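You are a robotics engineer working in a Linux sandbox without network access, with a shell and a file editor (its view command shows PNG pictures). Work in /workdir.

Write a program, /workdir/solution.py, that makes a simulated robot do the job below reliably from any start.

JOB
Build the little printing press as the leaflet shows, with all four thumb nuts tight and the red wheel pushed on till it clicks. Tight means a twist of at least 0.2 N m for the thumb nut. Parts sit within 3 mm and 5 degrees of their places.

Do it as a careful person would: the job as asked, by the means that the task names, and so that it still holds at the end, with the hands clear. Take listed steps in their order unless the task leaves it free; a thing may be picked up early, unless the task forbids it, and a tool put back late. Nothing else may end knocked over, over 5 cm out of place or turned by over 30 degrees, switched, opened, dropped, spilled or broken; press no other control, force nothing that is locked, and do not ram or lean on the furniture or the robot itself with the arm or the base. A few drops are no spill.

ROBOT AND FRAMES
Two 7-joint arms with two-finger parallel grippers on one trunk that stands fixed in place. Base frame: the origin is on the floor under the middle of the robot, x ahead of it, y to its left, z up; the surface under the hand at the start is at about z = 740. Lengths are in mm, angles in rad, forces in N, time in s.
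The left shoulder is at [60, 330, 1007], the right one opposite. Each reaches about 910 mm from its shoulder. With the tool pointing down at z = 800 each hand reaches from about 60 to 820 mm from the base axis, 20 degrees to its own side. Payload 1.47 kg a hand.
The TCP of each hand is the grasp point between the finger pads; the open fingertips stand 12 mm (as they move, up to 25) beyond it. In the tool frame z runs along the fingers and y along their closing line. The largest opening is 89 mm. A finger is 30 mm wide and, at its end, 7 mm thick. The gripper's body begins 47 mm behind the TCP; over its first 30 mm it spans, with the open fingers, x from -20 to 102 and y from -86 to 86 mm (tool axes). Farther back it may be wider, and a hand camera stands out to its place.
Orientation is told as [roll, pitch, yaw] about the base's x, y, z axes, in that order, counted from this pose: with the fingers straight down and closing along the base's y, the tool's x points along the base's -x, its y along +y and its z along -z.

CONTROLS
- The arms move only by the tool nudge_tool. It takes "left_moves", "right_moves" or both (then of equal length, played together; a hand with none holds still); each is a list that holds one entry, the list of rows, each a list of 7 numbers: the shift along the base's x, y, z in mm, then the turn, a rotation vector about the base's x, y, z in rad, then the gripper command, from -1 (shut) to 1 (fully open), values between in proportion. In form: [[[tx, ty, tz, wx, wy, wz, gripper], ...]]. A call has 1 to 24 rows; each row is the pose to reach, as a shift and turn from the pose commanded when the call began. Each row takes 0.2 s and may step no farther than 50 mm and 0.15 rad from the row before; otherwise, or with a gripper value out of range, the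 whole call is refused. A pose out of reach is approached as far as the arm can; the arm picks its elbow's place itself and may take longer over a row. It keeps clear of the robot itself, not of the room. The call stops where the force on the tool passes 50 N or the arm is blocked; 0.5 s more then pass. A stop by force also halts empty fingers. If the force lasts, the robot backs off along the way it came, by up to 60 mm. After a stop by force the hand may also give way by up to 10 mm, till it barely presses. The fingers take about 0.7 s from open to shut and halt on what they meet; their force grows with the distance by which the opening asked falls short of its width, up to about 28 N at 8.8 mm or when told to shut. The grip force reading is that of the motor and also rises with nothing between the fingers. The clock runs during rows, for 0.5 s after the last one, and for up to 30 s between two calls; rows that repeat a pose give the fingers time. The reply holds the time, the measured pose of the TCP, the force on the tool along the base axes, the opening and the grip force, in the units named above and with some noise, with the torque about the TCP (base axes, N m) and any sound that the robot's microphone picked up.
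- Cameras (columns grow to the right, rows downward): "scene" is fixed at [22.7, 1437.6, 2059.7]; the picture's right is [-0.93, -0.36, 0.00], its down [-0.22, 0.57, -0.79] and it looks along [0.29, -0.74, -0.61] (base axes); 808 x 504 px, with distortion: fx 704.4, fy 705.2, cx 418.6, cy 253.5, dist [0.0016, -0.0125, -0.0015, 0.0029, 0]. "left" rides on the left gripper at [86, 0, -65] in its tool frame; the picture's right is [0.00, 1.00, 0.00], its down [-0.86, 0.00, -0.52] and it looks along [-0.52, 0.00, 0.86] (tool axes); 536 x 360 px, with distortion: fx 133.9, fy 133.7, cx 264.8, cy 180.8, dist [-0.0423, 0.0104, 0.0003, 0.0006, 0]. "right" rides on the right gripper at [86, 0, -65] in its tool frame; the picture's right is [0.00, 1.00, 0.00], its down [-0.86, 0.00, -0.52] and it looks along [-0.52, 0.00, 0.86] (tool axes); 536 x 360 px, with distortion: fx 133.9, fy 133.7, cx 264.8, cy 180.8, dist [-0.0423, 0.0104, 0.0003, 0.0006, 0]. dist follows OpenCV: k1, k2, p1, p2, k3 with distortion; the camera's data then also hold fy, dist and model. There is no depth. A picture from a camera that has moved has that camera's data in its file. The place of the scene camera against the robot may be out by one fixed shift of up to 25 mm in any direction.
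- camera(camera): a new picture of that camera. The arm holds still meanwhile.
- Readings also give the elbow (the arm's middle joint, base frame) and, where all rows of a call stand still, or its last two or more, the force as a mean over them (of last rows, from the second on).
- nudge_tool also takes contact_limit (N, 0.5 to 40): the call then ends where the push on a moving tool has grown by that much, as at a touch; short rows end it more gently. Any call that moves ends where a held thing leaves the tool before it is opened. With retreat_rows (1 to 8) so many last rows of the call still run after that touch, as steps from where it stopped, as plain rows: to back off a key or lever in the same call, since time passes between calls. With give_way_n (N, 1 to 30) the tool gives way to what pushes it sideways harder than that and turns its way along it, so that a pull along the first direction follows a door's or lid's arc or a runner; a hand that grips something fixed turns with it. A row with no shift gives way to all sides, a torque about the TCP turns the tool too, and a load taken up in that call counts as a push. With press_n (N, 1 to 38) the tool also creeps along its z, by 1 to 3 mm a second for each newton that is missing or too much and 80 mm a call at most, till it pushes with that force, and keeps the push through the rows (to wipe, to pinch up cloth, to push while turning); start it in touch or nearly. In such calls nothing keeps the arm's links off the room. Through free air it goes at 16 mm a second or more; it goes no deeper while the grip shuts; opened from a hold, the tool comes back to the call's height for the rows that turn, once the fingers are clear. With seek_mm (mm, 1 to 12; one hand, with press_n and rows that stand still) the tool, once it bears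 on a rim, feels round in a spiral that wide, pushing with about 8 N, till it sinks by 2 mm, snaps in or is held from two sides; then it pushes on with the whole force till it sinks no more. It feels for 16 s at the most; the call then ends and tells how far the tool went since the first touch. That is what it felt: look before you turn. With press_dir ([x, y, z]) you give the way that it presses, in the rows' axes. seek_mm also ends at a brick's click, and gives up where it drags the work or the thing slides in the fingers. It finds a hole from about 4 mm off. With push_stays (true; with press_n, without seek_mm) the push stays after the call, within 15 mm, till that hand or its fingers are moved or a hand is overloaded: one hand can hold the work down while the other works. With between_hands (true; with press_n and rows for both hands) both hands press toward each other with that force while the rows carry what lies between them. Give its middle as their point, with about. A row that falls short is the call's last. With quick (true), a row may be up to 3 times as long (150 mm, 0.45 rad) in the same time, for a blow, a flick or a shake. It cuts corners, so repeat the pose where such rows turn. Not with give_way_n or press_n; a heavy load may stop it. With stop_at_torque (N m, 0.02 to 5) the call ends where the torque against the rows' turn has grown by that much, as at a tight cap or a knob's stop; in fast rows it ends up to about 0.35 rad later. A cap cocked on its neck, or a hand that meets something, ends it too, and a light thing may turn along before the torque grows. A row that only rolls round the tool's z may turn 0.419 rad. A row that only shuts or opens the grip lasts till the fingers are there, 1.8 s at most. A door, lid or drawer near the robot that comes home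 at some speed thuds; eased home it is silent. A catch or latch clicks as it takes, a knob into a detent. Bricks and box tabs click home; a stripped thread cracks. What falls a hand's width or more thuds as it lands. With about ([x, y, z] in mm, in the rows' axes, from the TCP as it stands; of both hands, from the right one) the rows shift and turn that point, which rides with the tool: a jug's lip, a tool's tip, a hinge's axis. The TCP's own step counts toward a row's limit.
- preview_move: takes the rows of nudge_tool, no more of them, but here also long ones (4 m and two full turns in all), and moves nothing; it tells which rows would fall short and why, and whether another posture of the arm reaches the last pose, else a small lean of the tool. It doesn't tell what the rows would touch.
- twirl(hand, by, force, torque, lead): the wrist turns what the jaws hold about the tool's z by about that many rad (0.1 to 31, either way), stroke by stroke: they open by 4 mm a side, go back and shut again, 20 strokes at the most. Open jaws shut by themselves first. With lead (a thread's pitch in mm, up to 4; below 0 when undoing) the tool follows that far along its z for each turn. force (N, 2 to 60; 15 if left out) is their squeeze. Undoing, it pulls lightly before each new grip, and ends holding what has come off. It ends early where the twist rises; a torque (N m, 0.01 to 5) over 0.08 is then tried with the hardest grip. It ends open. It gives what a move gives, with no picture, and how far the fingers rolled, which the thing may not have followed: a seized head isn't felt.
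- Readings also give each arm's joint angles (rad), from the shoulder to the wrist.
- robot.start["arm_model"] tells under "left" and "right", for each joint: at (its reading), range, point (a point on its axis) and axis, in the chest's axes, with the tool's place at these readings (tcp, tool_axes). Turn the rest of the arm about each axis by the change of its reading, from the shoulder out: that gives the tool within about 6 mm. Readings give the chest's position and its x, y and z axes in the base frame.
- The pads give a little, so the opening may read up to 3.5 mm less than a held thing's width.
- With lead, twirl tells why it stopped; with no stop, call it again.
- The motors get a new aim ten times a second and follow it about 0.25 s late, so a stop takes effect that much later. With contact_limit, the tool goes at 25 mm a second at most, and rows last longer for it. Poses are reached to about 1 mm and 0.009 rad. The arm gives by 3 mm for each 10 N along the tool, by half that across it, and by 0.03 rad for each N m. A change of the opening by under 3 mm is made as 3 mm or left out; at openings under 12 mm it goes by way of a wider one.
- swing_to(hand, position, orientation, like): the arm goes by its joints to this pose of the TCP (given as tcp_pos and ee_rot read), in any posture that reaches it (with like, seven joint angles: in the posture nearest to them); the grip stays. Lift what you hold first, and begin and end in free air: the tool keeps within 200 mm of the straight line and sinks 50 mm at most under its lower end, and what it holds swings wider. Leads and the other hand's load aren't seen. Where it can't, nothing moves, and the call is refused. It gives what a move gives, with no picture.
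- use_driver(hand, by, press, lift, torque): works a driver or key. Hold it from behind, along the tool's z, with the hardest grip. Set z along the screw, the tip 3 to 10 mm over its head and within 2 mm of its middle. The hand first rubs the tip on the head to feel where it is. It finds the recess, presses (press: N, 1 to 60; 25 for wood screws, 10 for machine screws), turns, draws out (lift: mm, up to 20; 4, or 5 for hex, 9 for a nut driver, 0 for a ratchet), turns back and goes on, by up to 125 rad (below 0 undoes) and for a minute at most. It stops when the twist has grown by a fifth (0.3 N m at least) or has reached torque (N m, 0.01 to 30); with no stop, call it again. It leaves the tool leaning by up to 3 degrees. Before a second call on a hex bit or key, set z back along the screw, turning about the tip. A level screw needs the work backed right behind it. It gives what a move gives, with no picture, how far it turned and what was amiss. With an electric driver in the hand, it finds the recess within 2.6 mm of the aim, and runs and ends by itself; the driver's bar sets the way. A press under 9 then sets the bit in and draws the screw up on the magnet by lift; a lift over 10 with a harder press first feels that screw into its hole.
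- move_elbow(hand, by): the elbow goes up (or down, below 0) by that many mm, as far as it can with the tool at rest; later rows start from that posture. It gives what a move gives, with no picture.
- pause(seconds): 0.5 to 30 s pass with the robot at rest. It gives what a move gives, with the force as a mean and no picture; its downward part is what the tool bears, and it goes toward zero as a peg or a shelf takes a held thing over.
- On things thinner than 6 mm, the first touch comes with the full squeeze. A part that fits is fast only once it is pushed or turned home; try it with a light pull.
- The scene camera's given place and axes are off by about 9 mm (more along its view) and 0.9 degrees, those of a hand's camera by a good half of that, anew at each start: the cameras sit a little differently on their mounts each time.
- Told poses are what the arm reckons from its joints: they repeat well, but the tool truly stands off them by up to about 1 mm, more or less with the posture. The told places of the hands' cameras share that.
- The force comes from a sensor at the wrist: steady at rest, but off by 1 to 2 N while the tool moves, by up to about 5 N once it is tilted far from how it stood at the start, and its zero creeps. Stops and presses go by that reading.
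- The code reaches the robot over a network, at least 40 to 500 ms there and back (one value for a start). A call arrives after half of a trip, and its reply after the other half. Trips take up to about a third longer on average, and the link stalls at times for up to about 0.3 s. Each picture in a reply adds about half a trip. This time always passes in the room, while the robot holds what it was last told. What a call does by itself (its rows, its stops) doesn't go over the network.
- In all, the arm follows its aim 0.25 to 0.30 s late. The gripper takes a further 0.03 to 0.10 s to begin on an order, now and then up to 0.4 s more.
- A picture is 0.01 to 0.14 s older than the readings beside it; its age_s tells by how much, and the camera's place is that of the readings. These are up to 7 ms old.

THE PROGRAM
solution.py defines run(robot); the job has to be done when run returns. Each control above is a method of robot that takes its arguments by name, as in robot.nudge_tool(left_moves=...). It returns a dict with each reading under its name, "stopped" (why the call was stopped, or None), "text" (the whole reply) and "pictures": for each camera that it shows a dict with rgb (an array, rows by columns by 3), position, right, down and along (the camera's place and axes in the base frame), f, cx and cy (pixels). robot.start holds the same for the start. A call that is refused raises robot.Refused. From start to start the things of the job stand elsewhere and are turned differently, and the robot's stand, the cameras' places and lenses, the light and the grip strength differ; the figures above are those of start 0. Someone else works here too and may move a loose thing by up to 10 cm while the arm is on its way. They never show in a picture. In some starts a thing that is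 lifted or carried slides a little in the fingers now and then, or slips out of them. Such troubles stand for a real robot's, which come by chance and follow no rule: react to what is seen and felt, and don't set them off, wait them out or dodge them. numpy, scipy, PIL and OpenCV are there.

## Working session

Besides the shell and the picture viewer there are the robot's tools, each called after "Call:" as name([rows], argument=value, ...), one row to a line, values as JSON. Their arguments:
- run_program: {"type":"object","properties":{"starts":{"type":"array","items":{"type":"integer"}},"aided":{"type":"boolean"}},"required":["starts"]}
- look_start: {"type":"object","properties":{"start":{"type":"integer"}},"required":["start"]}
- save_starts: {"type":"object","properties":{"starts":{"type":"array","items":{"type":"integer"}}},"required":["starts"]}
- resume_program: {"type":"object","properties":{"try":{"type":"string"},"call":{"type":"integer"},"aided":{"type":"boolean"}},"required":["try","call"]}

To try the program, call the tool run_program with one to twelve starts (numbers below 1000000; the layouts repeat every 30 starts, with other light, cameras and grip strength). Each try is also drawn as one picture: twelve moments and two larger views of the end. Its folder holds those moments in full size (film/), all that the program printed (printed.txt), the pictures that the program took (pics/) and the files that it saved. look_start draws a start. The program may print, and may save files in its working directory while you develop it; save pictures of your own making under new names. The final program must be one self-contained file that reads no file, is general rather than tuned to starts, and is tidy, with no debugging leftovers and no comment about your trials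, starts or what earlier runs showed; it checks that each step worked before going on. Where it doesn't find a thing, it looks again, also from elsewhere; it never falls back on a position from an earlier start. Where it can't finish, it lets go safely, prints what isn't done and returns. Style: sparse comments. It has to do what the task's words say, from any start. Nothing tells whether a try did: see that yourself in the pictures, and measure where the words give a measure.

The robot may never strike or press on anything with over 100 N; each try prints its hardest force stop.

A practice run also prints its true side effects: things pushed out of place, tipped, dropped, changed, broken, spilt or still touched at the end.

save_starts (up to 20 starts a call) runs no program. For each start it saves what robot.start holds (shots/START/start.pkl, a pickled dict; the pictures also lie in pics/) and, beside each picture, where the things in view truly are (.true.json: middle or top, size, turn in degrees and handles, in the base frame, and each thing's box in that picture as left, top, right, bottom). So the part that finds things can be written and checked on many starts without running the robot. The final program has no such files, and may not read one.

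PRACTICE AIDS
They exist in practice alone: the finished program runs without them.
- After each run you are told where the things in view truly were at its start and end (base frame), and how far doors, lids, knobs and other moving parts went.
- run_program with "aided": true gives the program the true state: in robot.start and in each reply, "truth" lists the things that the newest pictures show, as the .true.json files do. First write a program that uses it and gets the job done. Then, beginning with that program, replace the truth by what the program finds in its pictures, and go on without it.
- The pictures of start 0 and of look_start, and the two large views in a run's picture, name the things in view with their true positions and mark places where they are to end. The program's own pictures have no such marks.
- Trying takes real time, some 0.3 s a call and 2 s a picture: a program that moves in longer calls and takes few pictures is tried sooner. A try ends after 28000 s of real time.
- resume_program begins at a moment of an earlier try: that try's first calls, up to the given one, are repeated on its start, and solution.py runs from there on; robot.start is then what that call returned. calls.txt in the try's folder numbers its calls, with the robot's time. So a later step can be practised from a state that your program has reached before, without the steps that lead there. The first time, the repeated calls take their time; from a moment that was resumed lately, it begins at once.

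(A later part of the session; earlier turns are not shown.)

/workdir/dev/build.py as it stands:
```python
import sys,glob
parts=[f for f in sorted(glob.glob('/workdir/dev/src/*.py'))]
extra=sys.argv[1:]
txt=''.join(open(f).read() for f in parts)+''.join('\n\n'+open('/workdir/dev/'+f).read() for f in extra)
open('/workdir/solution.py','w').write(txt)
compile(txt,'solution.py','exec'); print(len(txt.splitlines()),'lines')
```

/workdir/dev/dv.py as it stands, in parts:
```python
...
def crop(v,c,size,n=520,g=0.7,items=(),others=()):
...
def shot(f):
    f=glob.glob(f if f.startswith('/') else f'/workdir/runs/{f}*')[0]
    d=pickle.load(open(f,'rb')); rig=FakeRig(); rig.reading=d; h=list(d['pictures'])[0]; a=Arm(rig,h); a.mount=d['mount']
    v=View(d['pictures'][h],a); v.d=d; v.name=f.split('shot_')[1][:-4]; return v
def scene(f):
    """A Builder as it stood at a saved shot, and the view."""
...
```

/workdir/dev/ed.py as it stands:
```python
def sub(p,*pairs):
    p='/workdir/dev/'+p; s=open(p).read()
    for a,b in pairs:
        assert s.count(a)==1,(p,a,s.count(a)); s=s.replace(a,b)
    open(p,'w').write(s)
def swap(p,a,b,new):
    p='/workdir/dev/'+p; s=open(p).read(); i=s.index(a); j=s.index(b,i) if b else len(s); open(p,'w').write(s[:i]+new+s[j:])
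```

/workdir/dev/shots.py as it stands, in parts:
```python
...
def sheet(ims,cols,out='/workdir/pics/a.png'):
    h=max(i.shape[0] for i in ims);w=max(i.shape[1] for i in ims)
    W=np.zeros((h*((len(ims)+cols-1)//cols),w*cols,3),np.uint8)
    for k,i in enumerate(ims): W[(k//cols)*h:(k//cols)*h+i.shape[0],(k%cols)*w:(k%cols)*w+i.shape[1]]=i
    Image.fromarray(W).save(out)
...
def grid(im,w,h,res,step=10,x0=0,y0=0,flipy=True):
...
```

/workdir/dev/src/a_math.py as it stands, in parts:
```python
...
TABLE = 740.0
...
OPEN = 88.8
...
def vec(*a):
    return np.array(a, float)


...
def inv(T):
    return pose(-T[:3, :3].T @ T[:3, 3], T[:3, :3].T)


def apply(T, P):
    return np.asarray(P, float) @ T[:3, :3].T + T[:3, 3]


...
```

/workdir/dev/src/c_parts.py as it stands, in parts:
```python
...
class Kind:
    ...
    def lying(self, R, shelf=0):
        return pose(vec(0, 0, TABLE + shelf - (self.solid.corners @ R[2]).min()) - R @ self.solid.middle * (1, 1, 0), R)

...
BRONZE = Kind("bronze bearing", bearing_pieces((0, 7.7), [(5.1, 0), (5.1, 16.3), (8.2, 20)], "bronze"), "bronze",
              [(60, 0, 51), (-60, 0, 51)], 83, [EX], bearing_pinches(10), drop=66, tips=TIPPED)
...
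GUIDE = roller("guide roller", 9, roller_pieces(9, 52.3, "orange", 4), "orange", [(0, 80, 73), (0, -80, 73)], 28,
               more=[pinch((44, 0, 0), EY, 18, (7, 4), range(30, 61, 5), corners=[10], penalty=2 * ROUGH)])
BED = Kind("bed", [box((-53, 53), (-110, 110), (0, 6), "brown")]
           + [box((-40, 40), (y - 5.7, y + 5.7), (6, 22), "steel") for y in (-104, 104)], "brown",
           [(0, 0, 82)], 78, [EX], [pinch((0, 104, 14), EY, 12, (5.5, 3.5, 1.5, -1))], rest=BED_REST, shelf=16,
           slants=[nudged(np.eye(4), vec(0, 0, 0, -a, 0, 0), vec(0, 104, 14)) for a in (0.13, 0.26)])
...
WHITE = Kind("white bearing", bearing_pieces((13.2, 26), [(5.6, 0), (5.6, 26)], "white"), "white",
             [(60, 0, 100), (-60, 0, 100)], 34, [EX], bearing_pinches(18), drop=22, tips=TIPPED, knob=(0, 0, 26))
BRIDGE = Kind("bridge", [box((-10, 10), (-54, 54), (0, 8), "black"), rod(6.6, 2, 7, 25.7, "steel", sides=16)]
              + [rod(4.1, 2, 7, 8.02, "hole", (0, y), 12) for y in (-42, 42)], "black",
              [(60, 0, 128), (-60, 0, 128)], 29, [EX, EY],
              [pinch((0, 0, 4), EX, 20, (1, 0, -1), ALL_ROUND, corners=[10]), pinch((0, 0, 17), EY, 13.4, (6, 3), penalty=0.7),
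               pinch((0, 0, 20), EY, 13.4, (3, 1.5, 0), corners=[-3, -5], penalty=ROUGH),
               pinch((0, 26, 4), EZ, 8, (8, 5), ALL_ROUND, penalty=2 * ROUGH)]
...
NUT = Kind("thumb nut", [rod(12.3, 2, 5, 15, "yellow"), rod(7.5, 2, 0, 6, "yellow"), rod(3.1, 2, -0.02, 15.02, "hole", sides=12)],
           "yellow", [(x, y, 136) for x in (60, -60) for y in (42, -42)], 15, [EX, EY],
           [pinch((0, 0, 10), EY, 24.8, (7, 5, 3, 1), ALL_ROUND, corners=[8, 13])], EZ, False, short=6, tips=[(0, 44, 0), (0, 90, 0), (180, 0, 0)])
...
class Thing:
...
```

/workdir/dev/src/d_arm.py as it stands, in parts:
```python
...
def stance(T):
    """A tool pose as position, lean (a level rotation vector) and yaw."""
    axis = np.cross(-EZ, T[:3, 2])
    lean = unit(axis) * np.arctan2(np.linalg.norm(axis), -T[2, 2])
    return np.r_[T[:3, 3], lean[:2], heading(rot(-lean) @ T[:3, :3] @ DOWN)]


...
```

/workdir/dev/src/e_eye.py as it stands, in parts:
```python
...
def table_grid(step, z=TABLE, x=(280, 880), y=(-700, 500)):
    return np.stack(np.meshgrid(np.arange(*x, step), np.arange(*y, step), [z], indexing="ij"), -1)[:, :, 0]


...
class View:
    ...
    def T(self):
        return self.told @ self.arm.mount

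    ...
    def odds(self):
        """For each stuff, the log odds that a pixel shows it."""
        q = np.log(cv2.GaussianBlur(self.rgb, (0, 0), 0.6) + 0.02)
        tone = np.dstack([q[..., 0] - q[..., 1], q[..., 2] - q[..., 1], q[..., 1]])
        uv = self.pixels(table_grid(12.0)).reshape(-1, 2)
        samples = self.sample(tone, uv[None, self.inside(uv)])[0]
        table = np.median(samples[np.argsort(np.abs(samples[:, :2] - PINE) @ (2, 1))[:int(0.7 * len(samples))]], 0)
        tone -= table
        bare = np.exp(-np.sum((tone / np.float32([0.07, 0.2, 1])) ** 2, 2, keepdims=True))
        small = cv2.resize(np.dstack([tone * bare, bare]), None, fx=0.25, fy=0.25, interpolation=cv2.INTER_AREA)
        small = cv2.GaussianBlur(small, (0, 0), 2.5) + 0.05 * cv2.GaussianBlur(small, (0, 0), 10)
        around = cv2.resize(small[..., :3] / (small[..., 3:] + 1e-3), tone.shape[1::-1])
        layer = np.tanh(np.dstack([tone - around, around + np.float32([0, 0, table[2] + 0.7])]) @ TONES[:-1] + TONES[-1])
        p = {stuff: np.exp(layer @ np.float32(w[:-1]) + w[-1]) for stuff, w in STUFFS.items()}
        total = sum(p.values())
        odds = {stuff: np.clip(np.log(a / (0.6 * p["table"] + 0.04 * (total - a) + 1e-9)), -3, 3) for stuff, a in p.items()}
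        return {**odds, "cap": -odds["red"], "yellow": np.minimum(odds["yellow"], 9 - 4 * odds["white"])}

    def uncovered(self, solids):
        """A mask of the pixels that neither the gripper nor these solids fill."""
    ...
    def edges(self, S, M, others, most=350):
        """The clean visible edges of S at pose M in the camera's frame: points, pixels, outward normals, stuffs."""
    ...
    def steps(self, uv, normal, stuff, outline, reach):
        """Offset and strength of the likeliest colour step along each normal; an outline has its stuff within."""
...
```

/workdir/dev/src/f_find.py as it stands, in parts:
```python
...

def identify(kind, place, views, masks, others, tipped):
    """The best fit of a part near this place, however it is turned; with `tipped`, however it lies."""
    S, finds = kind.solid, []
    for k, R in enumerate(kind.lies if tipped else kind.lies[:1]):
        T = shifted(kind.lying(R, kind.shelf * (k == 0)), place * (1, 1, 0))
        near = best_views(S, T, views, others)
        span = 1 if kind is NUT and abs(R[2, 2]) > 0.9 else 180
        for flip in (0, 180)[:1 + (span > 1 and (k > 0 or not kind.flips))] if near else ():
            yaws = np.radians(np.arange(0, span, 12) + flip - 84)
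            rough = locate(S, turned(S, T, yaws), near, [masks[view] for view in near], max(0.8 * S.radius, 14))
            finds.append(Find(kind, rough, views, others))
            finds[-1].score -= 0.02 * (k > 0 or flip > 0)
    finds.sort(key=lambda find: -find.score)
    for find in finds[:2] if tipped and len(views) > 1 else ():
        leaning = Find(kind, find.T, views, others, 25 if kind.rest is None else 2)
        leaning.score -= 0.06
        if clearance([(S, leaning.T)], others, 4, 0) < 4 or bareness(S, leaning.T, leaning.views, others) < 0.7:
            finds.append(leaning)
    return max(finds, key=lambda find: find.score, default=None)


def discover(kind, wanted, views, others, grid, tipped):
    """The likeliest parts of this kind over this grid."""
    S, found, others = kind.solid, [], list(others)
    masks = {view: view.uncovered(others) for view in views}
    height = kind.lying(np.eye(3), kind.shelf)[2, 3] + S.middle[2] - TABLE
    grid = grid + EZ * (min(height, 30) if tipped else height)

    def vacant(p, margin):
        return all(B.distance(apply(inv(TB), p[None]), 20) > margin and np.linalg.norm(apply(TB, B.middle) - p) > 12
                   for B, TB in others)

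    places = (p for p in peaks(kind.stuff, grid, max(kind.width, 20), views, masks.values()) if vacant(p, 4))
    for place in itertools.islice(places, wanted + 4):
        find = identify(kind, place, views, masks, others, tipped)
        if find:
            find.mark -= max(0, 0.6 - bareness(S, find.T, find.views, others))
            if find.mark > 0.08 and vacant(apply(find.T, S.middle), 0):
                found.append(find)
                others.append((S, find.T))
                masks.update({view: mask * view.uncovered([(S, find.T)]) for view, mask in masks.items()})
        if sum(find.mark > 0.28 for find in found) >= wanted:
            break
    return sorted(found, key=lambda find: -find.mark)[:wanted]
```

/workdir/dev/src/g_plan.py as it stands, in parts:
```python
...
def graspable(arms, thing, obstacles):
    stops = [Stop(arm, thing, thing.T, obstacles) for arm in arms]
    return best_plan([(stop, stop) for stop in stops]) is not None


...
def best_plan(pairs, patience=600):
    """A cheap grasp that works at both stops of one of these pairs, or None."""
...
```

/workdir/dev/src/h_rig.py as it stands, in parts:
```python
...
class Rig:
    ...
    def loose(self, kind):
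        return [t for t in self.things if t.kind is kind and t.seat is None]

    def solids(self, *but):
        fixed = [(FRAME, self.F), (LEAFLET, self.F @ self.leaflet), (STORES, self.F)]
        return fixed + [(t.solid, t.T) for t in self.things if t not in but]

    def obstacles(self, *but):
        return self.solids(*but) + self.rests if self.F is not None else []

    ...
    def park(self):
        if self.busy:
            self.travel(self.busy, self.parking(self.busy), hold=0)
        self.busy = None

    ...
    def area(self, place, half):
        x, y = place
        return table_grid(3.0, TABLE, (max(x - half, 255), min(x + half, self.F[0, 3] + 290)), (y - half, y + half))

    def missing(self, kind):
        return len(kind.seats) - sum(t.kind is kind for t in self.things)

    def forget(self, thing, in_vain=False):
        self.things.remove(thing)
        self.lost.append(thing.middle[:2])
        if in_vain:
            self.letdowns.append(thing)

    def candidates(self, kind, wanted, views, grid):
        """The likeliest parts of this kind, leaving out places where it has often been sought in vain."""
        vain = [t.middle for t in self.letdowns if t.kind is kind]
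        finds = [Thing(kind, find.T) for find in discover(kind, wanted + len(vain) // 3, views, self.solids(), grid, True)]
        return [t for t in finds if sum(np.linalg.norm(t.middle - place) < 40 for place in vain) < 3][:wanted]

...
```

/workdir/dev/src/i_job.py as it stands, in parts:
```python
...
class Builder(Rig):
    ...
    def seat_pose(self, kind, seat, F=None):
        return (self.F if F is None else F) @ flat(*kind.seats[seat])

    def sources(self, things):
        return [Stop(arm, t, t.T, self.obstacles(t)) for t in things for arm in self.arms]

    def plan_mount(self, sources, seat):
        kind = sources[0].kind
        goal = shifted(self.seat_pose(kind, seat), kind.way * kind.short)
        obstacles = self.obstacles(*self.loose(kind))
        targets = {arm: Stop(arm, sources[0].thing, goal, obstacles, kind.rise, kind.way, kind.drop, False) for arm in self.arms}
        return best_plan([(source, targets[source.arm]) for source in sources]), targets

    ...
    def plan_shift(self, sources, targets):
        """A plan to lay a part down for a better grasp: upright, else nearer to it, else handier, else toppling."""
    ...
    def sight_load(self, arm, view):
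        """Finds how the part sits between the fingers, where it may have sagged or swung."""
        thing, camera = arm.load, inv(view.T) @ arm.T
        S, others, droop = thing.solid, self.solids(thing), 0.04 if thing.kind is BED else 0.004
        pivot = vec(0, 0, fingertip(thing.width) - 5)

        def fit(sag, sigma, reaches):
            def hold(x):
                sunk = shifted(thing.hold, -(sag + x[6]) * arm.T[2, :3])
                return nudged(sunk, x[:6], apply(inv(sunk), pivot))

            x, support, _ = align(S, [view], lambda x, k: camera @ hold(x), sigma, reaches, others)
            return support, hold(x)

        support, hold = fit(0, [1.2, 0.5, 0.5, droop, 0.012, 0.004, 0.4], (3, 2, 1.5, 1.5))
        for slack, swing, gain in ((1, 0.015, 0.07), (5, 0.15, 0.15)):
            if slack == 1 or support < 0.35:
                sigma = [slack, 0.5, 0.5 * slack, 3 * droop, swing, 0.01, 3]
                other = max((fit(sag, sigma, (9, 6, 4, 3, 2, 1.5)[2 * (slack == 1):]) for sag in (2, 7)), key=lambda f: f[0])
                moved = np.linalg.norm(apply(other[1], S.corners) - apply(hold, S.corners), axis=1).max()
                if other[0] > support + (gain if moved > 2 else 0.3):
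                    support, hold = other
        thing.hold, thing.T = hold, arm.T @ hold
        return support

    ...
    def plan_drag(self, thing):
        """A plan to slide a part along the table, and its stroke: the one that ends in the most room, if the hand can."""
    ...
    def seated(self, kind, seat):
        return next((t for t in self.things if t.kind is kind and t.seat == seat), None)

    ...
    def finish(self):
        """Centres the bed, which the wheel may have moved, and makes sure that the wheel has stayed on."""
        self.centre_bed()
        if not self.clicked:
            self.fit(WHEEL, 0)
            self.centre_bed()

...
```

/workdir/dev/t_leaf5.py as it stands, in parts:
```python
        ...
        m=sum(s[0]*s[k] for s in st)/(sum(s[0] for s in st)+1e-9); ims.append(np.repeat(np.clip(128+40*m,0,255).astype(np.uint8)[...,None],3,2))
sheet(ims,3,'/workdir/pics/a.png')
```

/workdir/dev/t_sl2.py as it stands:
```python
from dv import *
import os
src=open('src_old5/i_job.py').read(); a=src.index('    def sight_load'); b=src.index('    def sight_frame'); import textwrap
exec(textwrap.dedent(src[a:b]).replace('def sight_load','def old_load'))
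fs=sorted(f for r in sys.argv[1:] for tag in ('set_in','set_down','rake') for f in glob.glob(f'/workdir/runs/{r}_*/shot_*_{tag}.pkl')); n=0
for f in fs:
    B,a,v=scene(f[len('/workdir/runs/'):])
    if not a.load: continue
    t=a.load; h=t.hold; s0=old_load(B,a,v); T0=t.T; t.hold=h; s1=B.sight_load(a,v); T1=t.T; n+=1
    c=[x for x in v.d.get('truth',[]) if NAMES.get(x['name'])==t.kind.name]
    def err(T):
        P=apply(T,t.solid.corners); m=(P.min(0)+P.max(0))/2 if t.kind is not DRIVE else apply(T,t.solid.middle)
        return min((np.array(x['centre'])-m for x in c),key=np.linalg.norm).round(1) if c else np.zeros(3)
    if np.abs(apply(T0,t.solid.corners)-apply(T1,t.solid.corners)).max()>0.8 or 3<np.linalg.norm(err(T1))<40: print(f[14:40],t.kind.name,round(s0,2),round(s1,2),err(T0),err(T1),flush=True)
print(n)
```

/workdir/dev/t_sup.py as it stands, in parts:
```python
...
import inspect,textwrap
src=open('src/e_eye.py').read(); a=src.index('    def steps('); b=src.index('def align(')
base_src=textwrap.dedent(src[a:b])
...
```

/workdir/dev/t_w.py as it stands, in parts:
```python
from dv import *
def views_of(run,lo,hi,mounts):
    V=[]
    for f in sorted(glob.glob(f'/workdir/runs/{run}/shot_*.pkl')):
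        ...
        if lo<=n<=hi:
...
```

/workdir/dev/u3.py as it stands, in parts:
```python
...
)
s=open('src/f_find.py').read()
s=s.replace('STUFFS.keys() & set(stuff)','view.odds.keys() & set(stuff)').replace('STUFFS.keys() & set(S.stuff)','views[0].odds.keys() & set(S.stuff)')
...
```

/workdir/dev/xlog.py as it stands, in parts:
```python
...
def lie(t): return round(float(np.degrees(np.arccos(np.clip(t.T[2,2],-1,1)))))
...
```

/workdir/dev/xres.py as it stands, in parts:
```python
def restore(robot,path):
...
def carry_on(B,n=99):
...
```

```bash
cd /workdir/dev; export OMP_NUM_THREADS=1 OPENBLAS_NUM_THREADS=1; cat > t_x.py <<'E'
from dv import *
B,a,v=scene('032_start101/shot_0603'); t=a.load; h=t.hold; c=apply(a.T@h,t.solid.middle); rgb=v.rgb; ims=[crop(v,c,70,300)]; O=v.odds
for k in ('yellow','white','steel'):
    v.rgb=np.repeat(np.clip(0.5+O[k]/6,0,1)[...,None],3,2).astype(np.float32); ims.append(crop(v,c,70,300,1))
v.rgb=rgb
P,uv,n,st,ol=v.edges(t.solid,inv(v.T)@a.T@h,B.solids(t)); off,w=v.steps(uv,n,st,ol,3)
print(np.c_[uv,off,w,ol][::3].round(2)); 
sheet(ims,4,'/workdir/pics/a.png')
E
python t_x.py
```

```text
[[271.02 202.23  -0.56   0.1    1.  ]
 [274.26 202.67  -0.8    0.15   1.  ]
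 [273.21 204.33   1.39   0.6    0.  ]
 [251.43 204.07   0.96   0.6    0.  ]
 [252.02 202.25  -0.88   0.1    1.  ]
 [273.11 216.29   0.48   0.1    1.  ]
 [268.7  216.97   0.72   0.1    1.  ]
 [263.04 217.22   0.83   0.15   1.  ]
 [257.25 216.99   0.88   0.1    1.  ]
 [252.46 216.31   1.09   0.1    1.  ]
 [263.75 197.1   -0.64   0.1    1.  ]
 [268.97 197.36  -0.71   0.17   1.  ]
 [256.4  197.21  -1.07   0.1    1.  ]
 [261.73 197.08  -0.7    0.1    1.  ]
 [270.83 201.87  -1.12   0.1    1.  ]
 [254.24 201.67  -0.06   0.26   1.  ]]
```

View /workdir/pics/a.png

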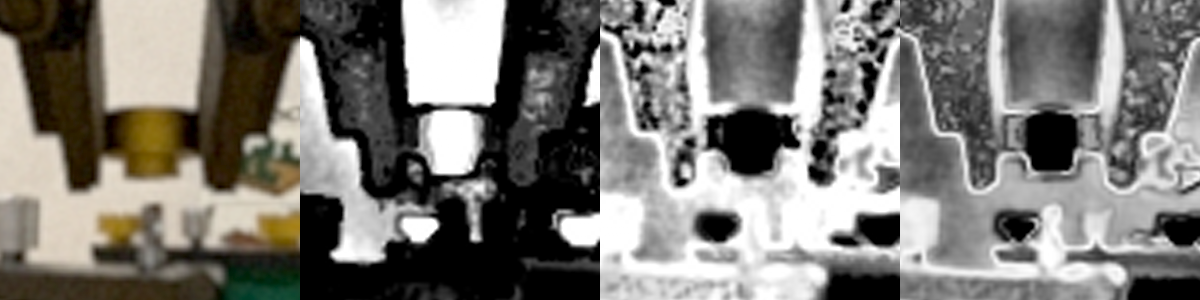

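```bash
cd /workdir/dev; export OMP_NUM_THREADS=1 OPENBLAS_NUM_THREADS=1; python - <<'E'
from ed import *
sub('src/e_eye.py',("""        return {**odds, "cap": -odds["red"], "yellow": np.minimum(odds["yellow"], 9 - 4 * odds["white"])}""",
"""        pale = np.clip(np.minimum(tone[..., 1], tone[..., 2] + 0.5), 0, 0.36)
        return {**odds, "cap": -odds["red"], "yellow": np.minimum(odds["yellow"], 6 - 25 * pale)}"""))
E
(timeout 500 python t_y.py 026 027 > o1.txt 2>&1 &); timeout 500 python t_y.py 031 032; sleep 15; cat o1.txt
```

```text
032_start101/shot_0603_lef [ 0.4  12.53  0.32 11.79]
0 65 mean [0.67 1.42 0.67 1.4 ] min [0.11 0.17 0.11 0.17] max [ 0.8  12.81  0.8  12.81]
1 86 mean [1.18 1.13 1.18 1.13] min [0.2 0.5 0.2 0.5] max [1.43 2.69 1.43 2.69]
2 86 mean [0.83 0.67 0.83 0.67] min [0.1 0.  0.1 0. ] max [1.11 1.64 1.11 1.64]
0 84 mean [0.68 0.96 0.68 0.96] min [0.42 0.16 0.42 0.16] max [0.82 4.86 0.82 4.86]
1 87 mean [1.18 0.96 1.18 0.96] min [0.05 0.54 0.05 0.54] max [1.41 3.14 1.41 3.14]
2 115 mean [0.63 0.5  0.63 0.5 ] min [-0.09  0.   -0.09  0.  ] max [1.1  2.06 1.1  2.06]
```

```bash
cd /workdir/dev; export OMP_NUM_THREADS=1 OPENBLAS_NUM_THREADS=1; cp src_old5/e_eye.py src/e_eye.py; python - <<'E'
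from ed import *
sub('src/i_job.py',("if other[0] > support + (gain if moved > 2 else 0.3):","if moved < 0.6 * S.radius and other[0] > support + (gain if moved > 2 else 0.3):"))
E
(timeout 500 python t_sl2.py 026 027 > o1.txt 2>&1 &); timeout 500 python t_sl2.py 031 032; sleep 15; cat o1.txt; cd ..; grep -h "push_home wheel" -A40 runs/032*/log.txt | grep -i "snap\|pop\|!!" | cut -c1-170; cd dev; python summ.py 032 | grep -v "truth-est" | cut -c1-130 | grep -v "snap" | head -60
```

```text
032_start101/shot_0578_lef thumb nut 0.42 0.12 [ 2.3  1.3 12.3] [0.2 0.1 0.3]
032_start101/shot_0582_lef thumb nut 0.11 0.11 [-0.3 12.5 -2.6] [-0.3 12.5 -2.6]
032_start101/shot_0603_lef thumb nut 0.4 0.08 [ 2.2  1.4 12.3] [-0.1  0.4 -0.2]
032_start90/shot_0192_righ bed 0.53 0.53 [-1.6  0.6 -4.1] [-1.6  0.6 -4.1]
032_start90/shot_0210_righ bed 0.55 0.55 [-0.6  0.4 -4.3] [-0.6  0.4 -4.3]
032_start90/shot_0232_righ bed 0.54 0.54 [-0.4  0.5 -3.4] [-0.4  0.5 -3.4]
032_start90/shot_0259_righ bed 0.49 0.49 [ 1.7  1.1 -3. ] [ 1.7  1.1 -3. ]
032_start90/shot_0326_left top roller 0.37 0.37 [-3.2  0.6 -0.8] [-3.2  0.6 -0.8]
032_start91/shot_0059_righ guide roller 0.62 0.62 [ 1.9 -0.8  3.2] [ 1.9 -0.8  3.2]
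032_start93/shot_0051_left guide roller 0.62 0.62 [2.1 0.5 2.4] [2.1 0.5 2.4]
292
026_start85/shot_0447_left thumb nut 0.46 0.46 [1.5 0.8 4.6] [1.5 0.8 4.6]
307
 613   1674   .. nudge_tool stop= None heard= snap  [('left', array([536.,  99., 798.]), array([-24.,   3.,   8.]))]
 697   1914   .. nudge_tool stop= None heard= snap  [('left', array([535.,  -1., 802.]), array([-28.,   8.,   8.]))]
 605   1764   .. nudge_tool stop= None heard= snap  [('left', array([ 535., -152.,  801.]), array([-21.,   9.,   6.]))]
 790   2066   .. nudge_tool stop= None heard= snap  [('left', array([ 536., -104.,  801.]), array([-22.,   8.,   4.]))]
 592   1804   .. nudge_tool stop= None heard= snap  [('left', array([ 536., -152.,  800.]), array([-25.,   4.,   4.]))]
 601   1792   .. nudge_tool stop= None heard= snap  [('left', array([ 536., -103.,  801.]), array([-31.,  10.,   7.]))]
== 032_start101  733   2000 end; cpu 187
  27 : make_room thumb nut@[783. -82. 748.]
  27 : rake thumb nut@[783. -82. 748.]
  33 : !! Trouble the guide roller slipped
  42 : make_room thumb nut@[783. -82. 748.]
  42 : rake thumb nut@[783. -82. 748.]
  50 : .. nudge_tool stop= stopped in row 5 (right hand): the held thing left the tool; the commanded pose is now the measured one
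  50 : !! Trouble the guide roller slipped
  57 : make_room thumb nut@[783. -82. 748.]
  57 : rake thumb nut@[783. -82. 748.]
  81 : put_back right
  136 mount bronze bearing 0: 6 stops
  356 mount thumb nut 0: .. nudge_tool stop= stopped in row 4 (right hand): the held thing left the tool; the commanded pose is no
  356 mount thumb nut 0: !! Trouble the thumb nut slipped
  578 mount thumb nut 3: !! Trouble the thumb nut has slid in the fingers
  578 mount thumb nut 3: put_back left
  615 mount thumb nut 3: !! Trouble the thumb nut is not in its seat
  621 mount thumb nut 3: near [ 591. -143.] [] missing ['thumb nut']
  621 mount thumb nut 3: search
  732 mount thumb nut 3: !! Stuck no thumb nut was found
  tighten calls [41, 42, 52]
== 032_start106  619   1691 end; cpu 65
  25 : make_room thumb nut@[791. 120. 748.]
  25 : rake thumb nut@[791. 120. 748.]
  45 : put_back left
  tighten calls [54, 51, 38, 39]
== 032_start108  702   1929 end; cpu 105
  42 : make_room thumb nut@[769.  66. 747.]
  42 : make_room thumb nut@[770.  -4. 747.]
  42 : rake thumb nut@[769.  66. 747.]
  60 : put_back left
  82 : make_room thumb nut@[770.  -4. 747.]
  82 : rake thumb nut@[770.  -4. 747.]
  99 : put_back left
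  113 : !! Trouble the thumb nut lies otherwise
  132 : 5 stops
  140 mount bronze bearing 0: !! Trouble the bronze bearing was missed
  tighten calls [42, 46, 67, 51]
== 032_start114  627   1818 end; cpu 74
  34 mount bronze bearing 0: !! Trouble the bronze bearing was missed
  259 mount bridge 0: !! Trouble the bridge slipped
  273 mount bridge 0: .. nudge_tool stop= stopped in row 18 (right hand): the held thing left the tool; the commanded pose is now 
  273 mount bridge 0: !! Trouble the bridge slipped
  322 mount thumb nut 0: .. nudge_tool stop= stopped in row 6 (right hand): the held thing left the tool; the commanded pose is no
  322 mount thumb nut 0: !! Trouble the thumb nut slipped
  tighten calls [41, 40, 41, 46]
== 032_start118  831   1600 end; cpu 127
  29 : make_room bronze bearing@[ 752. -269.  750.]
  29 : rake bronze bearing@[ 752. -269.  750.]
  46 : put_back right
  176 mount bed 0: make_room bed@[ 852. -516.  765.]
  176 mount bed 0: drag bed@[ 852. -516.  765.]
  176 mount bed 0: drag plan <right bed@[ 852. -516.  765.] w0 gap24 d0 [ -3. -10. 165.]->[ -3. -10. 165.]> [ 77.27 -20.71   0.  ]
  191 mount bed 0: make_room bed@[ 906. -523.  760.]
  191 mount bed 0: drag bed@[ 906. -523.  760.]
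  191 mount bed 0: drag plan None None
  191 mount bed 0: rake bed@[ 906. -523.  760.]
  191 mount bed 0: !! Trouble no bed can be taken
  197 mount bed 0: make_room bed@[ 906. -523.  760.]
  197 mount bed 0: drag bed@[ 906. -523.  760.]
```

```bash
cd /workdir/dev; export OMP_NUM_THREADS=1 OPENBLAS_NUM_THREADS=1; grep -n "def table_grid" -A5 src/*.py; grep -n "discover(\|identify(" src/*.py; python - <<'E'
from ed import *
sub('src/f_find.py',
("def identify(kind, place, views, masks, others, tipped):","def identify(kind, place, views, masks, others, tipped, floor):"),
("kind.lying(R, kind.shelf * (k == 0))","kind.lying(R, floor or kind.shelf * (k == 0))"),
('''def discover(kind, wanted, views, others, grid, tipped):
    """The likeliest parts of this kind over this grid."""
    S, found, others = kind.solid, [], list(others)
    masks = {view: view.uncovered(others) for view in views}
''','''def discover(kind, wanted, views, others, grid, tipped):
    """The likeliest parts of this kind over this grid, which lies on the table or on a floor above it."""
    S, found, others, floor = kind.solid, [], list(others), np.round(grid[0, 0, 2] - TABLE)
    masks = {view: view.uncovered([(B, TB) for B, TB in others if not floor or kind.stuff in B.stuff]) for view in views}
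'''),
("find = identify(kind, place, views, masks, others, tipped)","find = identify(kind, place, views, masks, others, tipped, floor)"))
E
cat > t_fl.py <<'E'
from t_w import *
import itertools
def groups(run):
    fs=sorted(glob.glob(f'/workdir/runs/{run}/shot_*_search_near.pkl')); ns=[int(f.split('shot_')[1][:4]) for f in fs]; G=[]
    for f,n in zip(fs,ns):
        if G and len(G[-1])<3 and n-G[-1][-1][1]<6: G[-1].append((f,n))
        else: G.append([(f,n)])
    return [g for g in G if len(g)==3]
for run in sorted(r.split('/')[-1] for a in sys.argv[1:] for r in glob.glob(f'/workdir/runs/{a}*')):
    for g in groups(run)[:8]:
        B,a,v=scene(g[0][0][len('/workdir/runs/'):]); V=[shot(f) for f,n in g]
        if np.linalg.norm(v.tool[:2,3]-B.F[:2,3])>260: continue
        out=[]; t0=time.time()
        for kind in (BRONZE,WHITE,BRIDGE,NUT,GUIDE):
            for z in (39,88)[:1+bool(B.seated(BED,0))]:
                for f in discover(kind,1,V,B.solids(),apply(B.F,table_grid(3.0,z,(-72,72),(-125,125))),True):
                    out.append(f'{kind.name[:6]} z{z} {apply(f.T,kind.solid.middle).round()} m{f.mark:.2f} s{f.support:.2f} c{f.colour:.1f} px{f.pixels:.0f}')
        print(run,g[0][1],round(time.time()-t0),out,flush=True)
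E
(timeout 560 python t_fl.py 027 026 > o1.txt 2>&1 &); timeout 560 python t_fl.py 032 031 | cut -c1-230; cut -c1-230 o1.txt
```

```text
src/e_eye.py:5:def table_grid(step, z=TABLE, x=(280, 880), y=(-700, 500)):
src/e_eye.py-6-    return np.stack(np.meshgrid(np.arange(*x, step), np.arange(*y, step), [z], indexing="ij"), -1)[:, :, 0]
src/e_eye.py-7-
src/e_eye.py-8-
src/e_eye.py-9-def paint(image, points, value):
src/e_eye.py-10-    cv2.fillConvexPoly(image, cv2.convexHull(np.round(points * 8).astype(np.int32)), value, cv2.LINE_8, 3)
src/f_find.py:139:def identify(kind, place, views, masks, others, tipped):
src/f_find.py:160:def discover(kind, wanted, views, others, grid, tipped):
src/f_find.py:173:        find = identify(kind, place, views, masks, others, tipped)
src/h_rig.py:118:            for find in discover(kind, len(kind.seats), views, self.solids(), self.area(self.F[:2, 3], 690), False):
src/h_rig.py:140:        finds = [Thing(kind, find.T) for find in discover(kind, wanted + len(vain) // 3, views, self.solids(), grid, True)]
031_start71 78 6 []
031_start71 115 3 []
031_start71 133 2 []
031_start71 564 7 []
031_start71 570 5 []
031_start71 660 9 []
031_start71 666 9 []
031_start83 324 11 []
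031_start84 248 2 []
031_start84 259 2 []
031_start84 274 1 []
031_start84 291 1 []
031_start84 298 0 []
031_start84 304 0 []
031_start84 310 0 []
031_start86 404 5 []
031_start89 225 4 ['white  z88 [ 705. -160.  843.] m0.17 s0.37 c2.8 px92']
032_start101 359 13 ['bronze z88 [ 645. -185.  839.] m0.24 s0.48 c1.6 px106']
032_start101 564 5 ['white  z88 [723. -39. 843.] m0.18 s0.38 c1.8 px140']
032_start101 589 5 ['white  z88 [731. -39. 835.] m0.48 s0.70 c1.6 px97']
032_start101 617 6 ['thumb  z88 [ 656. -142.  835.] m0.50 s0.70 c2.0 px683']
032_start108 143 1 []
032_start114 37 1 []
032_start114 276 11 []
032_start90 105 2 []
026_start74 552 6 ['white  z88 [ 720. -123.  836.] m0.21 s0.41 c2.4 px84']
026_start79 284 6 []
026_start79 355 7 []
026_start79 387 6 []
026_start79 410 6 []
026_start79 434 6 []
026_start79 477 6 []
026_start79 498 6 []
027_start71 78 2 []
027_start79 424 11 []
```

```bash
cd /workdir/dev; export OMP_NUM_THREADS=1 OPENBLAS_NUM_THREADS=1; python - <<'E'
from ed import *
sub('src/h_rig.py',
("""    def missing(self, kind):
""","""    def floors(self):
        \"\"\"Grids over the frame's base and over the bed, where a dropped part may come to lie.\"\"\"
        tops = [(self.F, 39, 125)] + [(t.T, 6, 92) for t in self.things if t.kind is BED]
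        return [apply(T, table_grid(3.0, z, (-42, 43), (-y, y))) for T, z, y in tops]

    def missing(self, kind):
"""),
("""        finds = [Thing(kind, find.T) for find in discover(kind, wanted + len(vain) // 3, views, self.solids(), grid, True)]
        return [t for t in finds if sum(np.linalg.norm(t.middle - place) < 40 for place in vain) < 3][:wanted]
""","""        finds = discover(kind, wanted + len(vain) // 3, views, self.solids(), grid, True)
        for floor in self.floors() if sum(find.mark > 0.28 for find in finds) < wanted else ():
            finds += [find for find in discover(kind, 1, views, self.solids(), floor, True) if find.mark > 0.25 and find.pixels > 200]
        things = [Thing(kind, find.T) for find in sorted(finds, key=lambda find: -find.mark)]
        return [t for t in things if sum(np.linalg.norm(t.middle - place) < 40 for place in vain) < 3][:wanted]
"""))
E
cat > t_x.py <<'E'
from dv import *
fs=sorted(glob.glob('/workdir/runs/032_start101/shot_06[12]*_search_near.pkl')); V=[shot(f) for f in fs]
B,a,v=scene(fs[-1][14:]); c=B.candidates(NUT,1,V,B.area(vec(591,-143),300)); print([(t.middle,t.T[2,:3]) for t in c]); B.things+=c
p,tg=B.plan_mount(B.sources(c),3); print(p and stance(c[0].T@p.turn@p.hold), graspable(B.arms,c[0],B.obstacles(c[0])))
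if not p: print(B.plan_shift([s for s in B.sources(c) if best_plan([(s,s)])],tg) if graspable(B.arms,c[0],B.obstacles(c[0])) else B.plan_drag(c[0]))
E
python t_x.py; ls ../runs/032_start101/state_05* ../runs/032_start101/state_06*; sed -n '615,622p' ../runs/032_start101/calls.txt | cut -c1-100
```

```text
[(array([ 655.71, -141.94,  835.39]), array([ 0., -0.,  1.]))]
[ 654.02 -151.93  859.64    0.43   -0.07    1.4 ] True
../runs/032_start101/state_0546.pkl
615 1772.0 s camera
616 1775.1 s nudge_tool
617 1775.3 s camera
618 1778.2 s nudge_tool
619 1778.4 s camera
620 1782.9 s nudge_tool
621 1783.2 s camera
622 1787.8 s nudge_toolls: cannot access '../runs/032_start101/state_06*': No such file or directory
```

```bash
cd /workdir/dev; cat > x3.py <<'E'
def run(robot):
    B=restore(robot,'/workdir/runs/032_start101/state_0546.pkl'); X['calls']=615
    n=B.loose(NUT)[0]; n.T=B.seat_pose(NUT,3); B.forget(n); B.busy=B.arms[0]; B.arms[0].asked=OPEN
    carry_on(B); B.finish(); B.park()
E
python build.py xlog.py xres.py x3.py
```

```text
2154 lines
```

Call:
resume_program(try="032_start101", call=615, aided=true)

```text
start 101: the program ran to its end; ended at 2218 s after 151 calls; force stops 0; side effects: none; picture: runs/033_start101/film.png
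truly, at the start (base frame, mm): bronze bearing middle [433.0, -80.0, 750.0], turned -5.0 degrees; white bearing middle [724.0, -571.0, 753.0], turned 16.0 degrees; black bridge middle [430.0, -256.0, 753.0], turned -46.0 degrees; bronze bearing middle [517.0, -506.0, 750.0], turned -109.0 degrees; white bearing middle [613.0, -534.0, 753.0], turned 44.0 degrees; black bridge middle [502.0, -391.0, 753.0], turned 56.0 degrees; drive roller middle [672.0, 83.0, 766.0], turned -88.0 degrees; dark top roller middle [683.0, 159.0, 768.0], turned -88.0 degrees; orange guide roller middle [681.0, 226.0, 757.0], turned -88.0 degrees; orange guide roller middle [679.0, 276.0, 757.0], turned -88.0 degrees; brown press bed middle [678.0, -359.0, 767.0], turned -116.0 degrees; thumb nut middle [783.0, -81.0, 747.0], turned -140.0 degrees; thumb nut middle [541.0, 286.0, 747.0], turned 132.0 degrees; thumb nut middle [504.0, 45.0, 747.0], turned -54.0 degrees; thumb nut middle [415.0, 118.0, 747.0], turned 22.0 degrees; red hand wheel middle [817.0, 93.0, 798.0], turned -114.0 degrees
truly, at the end (base frame, mm): bronze bearing middle [590.0, -100.0, 801.0], turned -90.0 degrees; white bearing middle [590.0, -100.0, 853.0], turned 90.0 degrees; black bridge middle [710.0, -100.0, 881.0], turned -90.0 degrees; black bridge middle [590.0, -99.0, 881.0], turned 90.0 degrees; drive roller middle [637.0, -100.0, 804.0], turned -90.0 degrees; dark top roller middle [651.0, -100.0, 848.0], turned 90.0 degrees; orange guide roller middle [650.0, -20.0, 813.0], turned 90.0 degrees; orange guide roller middle [650.0, -180.0, 813.0], turned 90.0 degrees; brown press bed middle [651.0, -101.0, 833.0], turned 90.0 degrees; thumb nut middle [710.0, -58.0, 883.0], turned 180.0 degrees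; thumb nut middle [590.0, -58.0, 883.0], turned -37.0 degrees; thumb nut middle [590.0, -142.0, 883.0], turned 137.0 degrees; thumb nut middle [710.0, -142.0, 883.0], turned 140.0 degrees; red hand wheel middle [561.0, -100.0, 804.0], turned -90.0 degrees; bed rest middle [678.0, -359.0, 748.0], turned -116.0 degrees
```

```bash
cd /workdir/dev; export OMP_NUM_THREADS=1 OPENBLAS_NUM_THREADS=1; python build.py xlog.py; (nohup nice python sim.py "range(60,90)" 0.15 > o0.txt 2>&1 &)
```

```text
2131 lines
```

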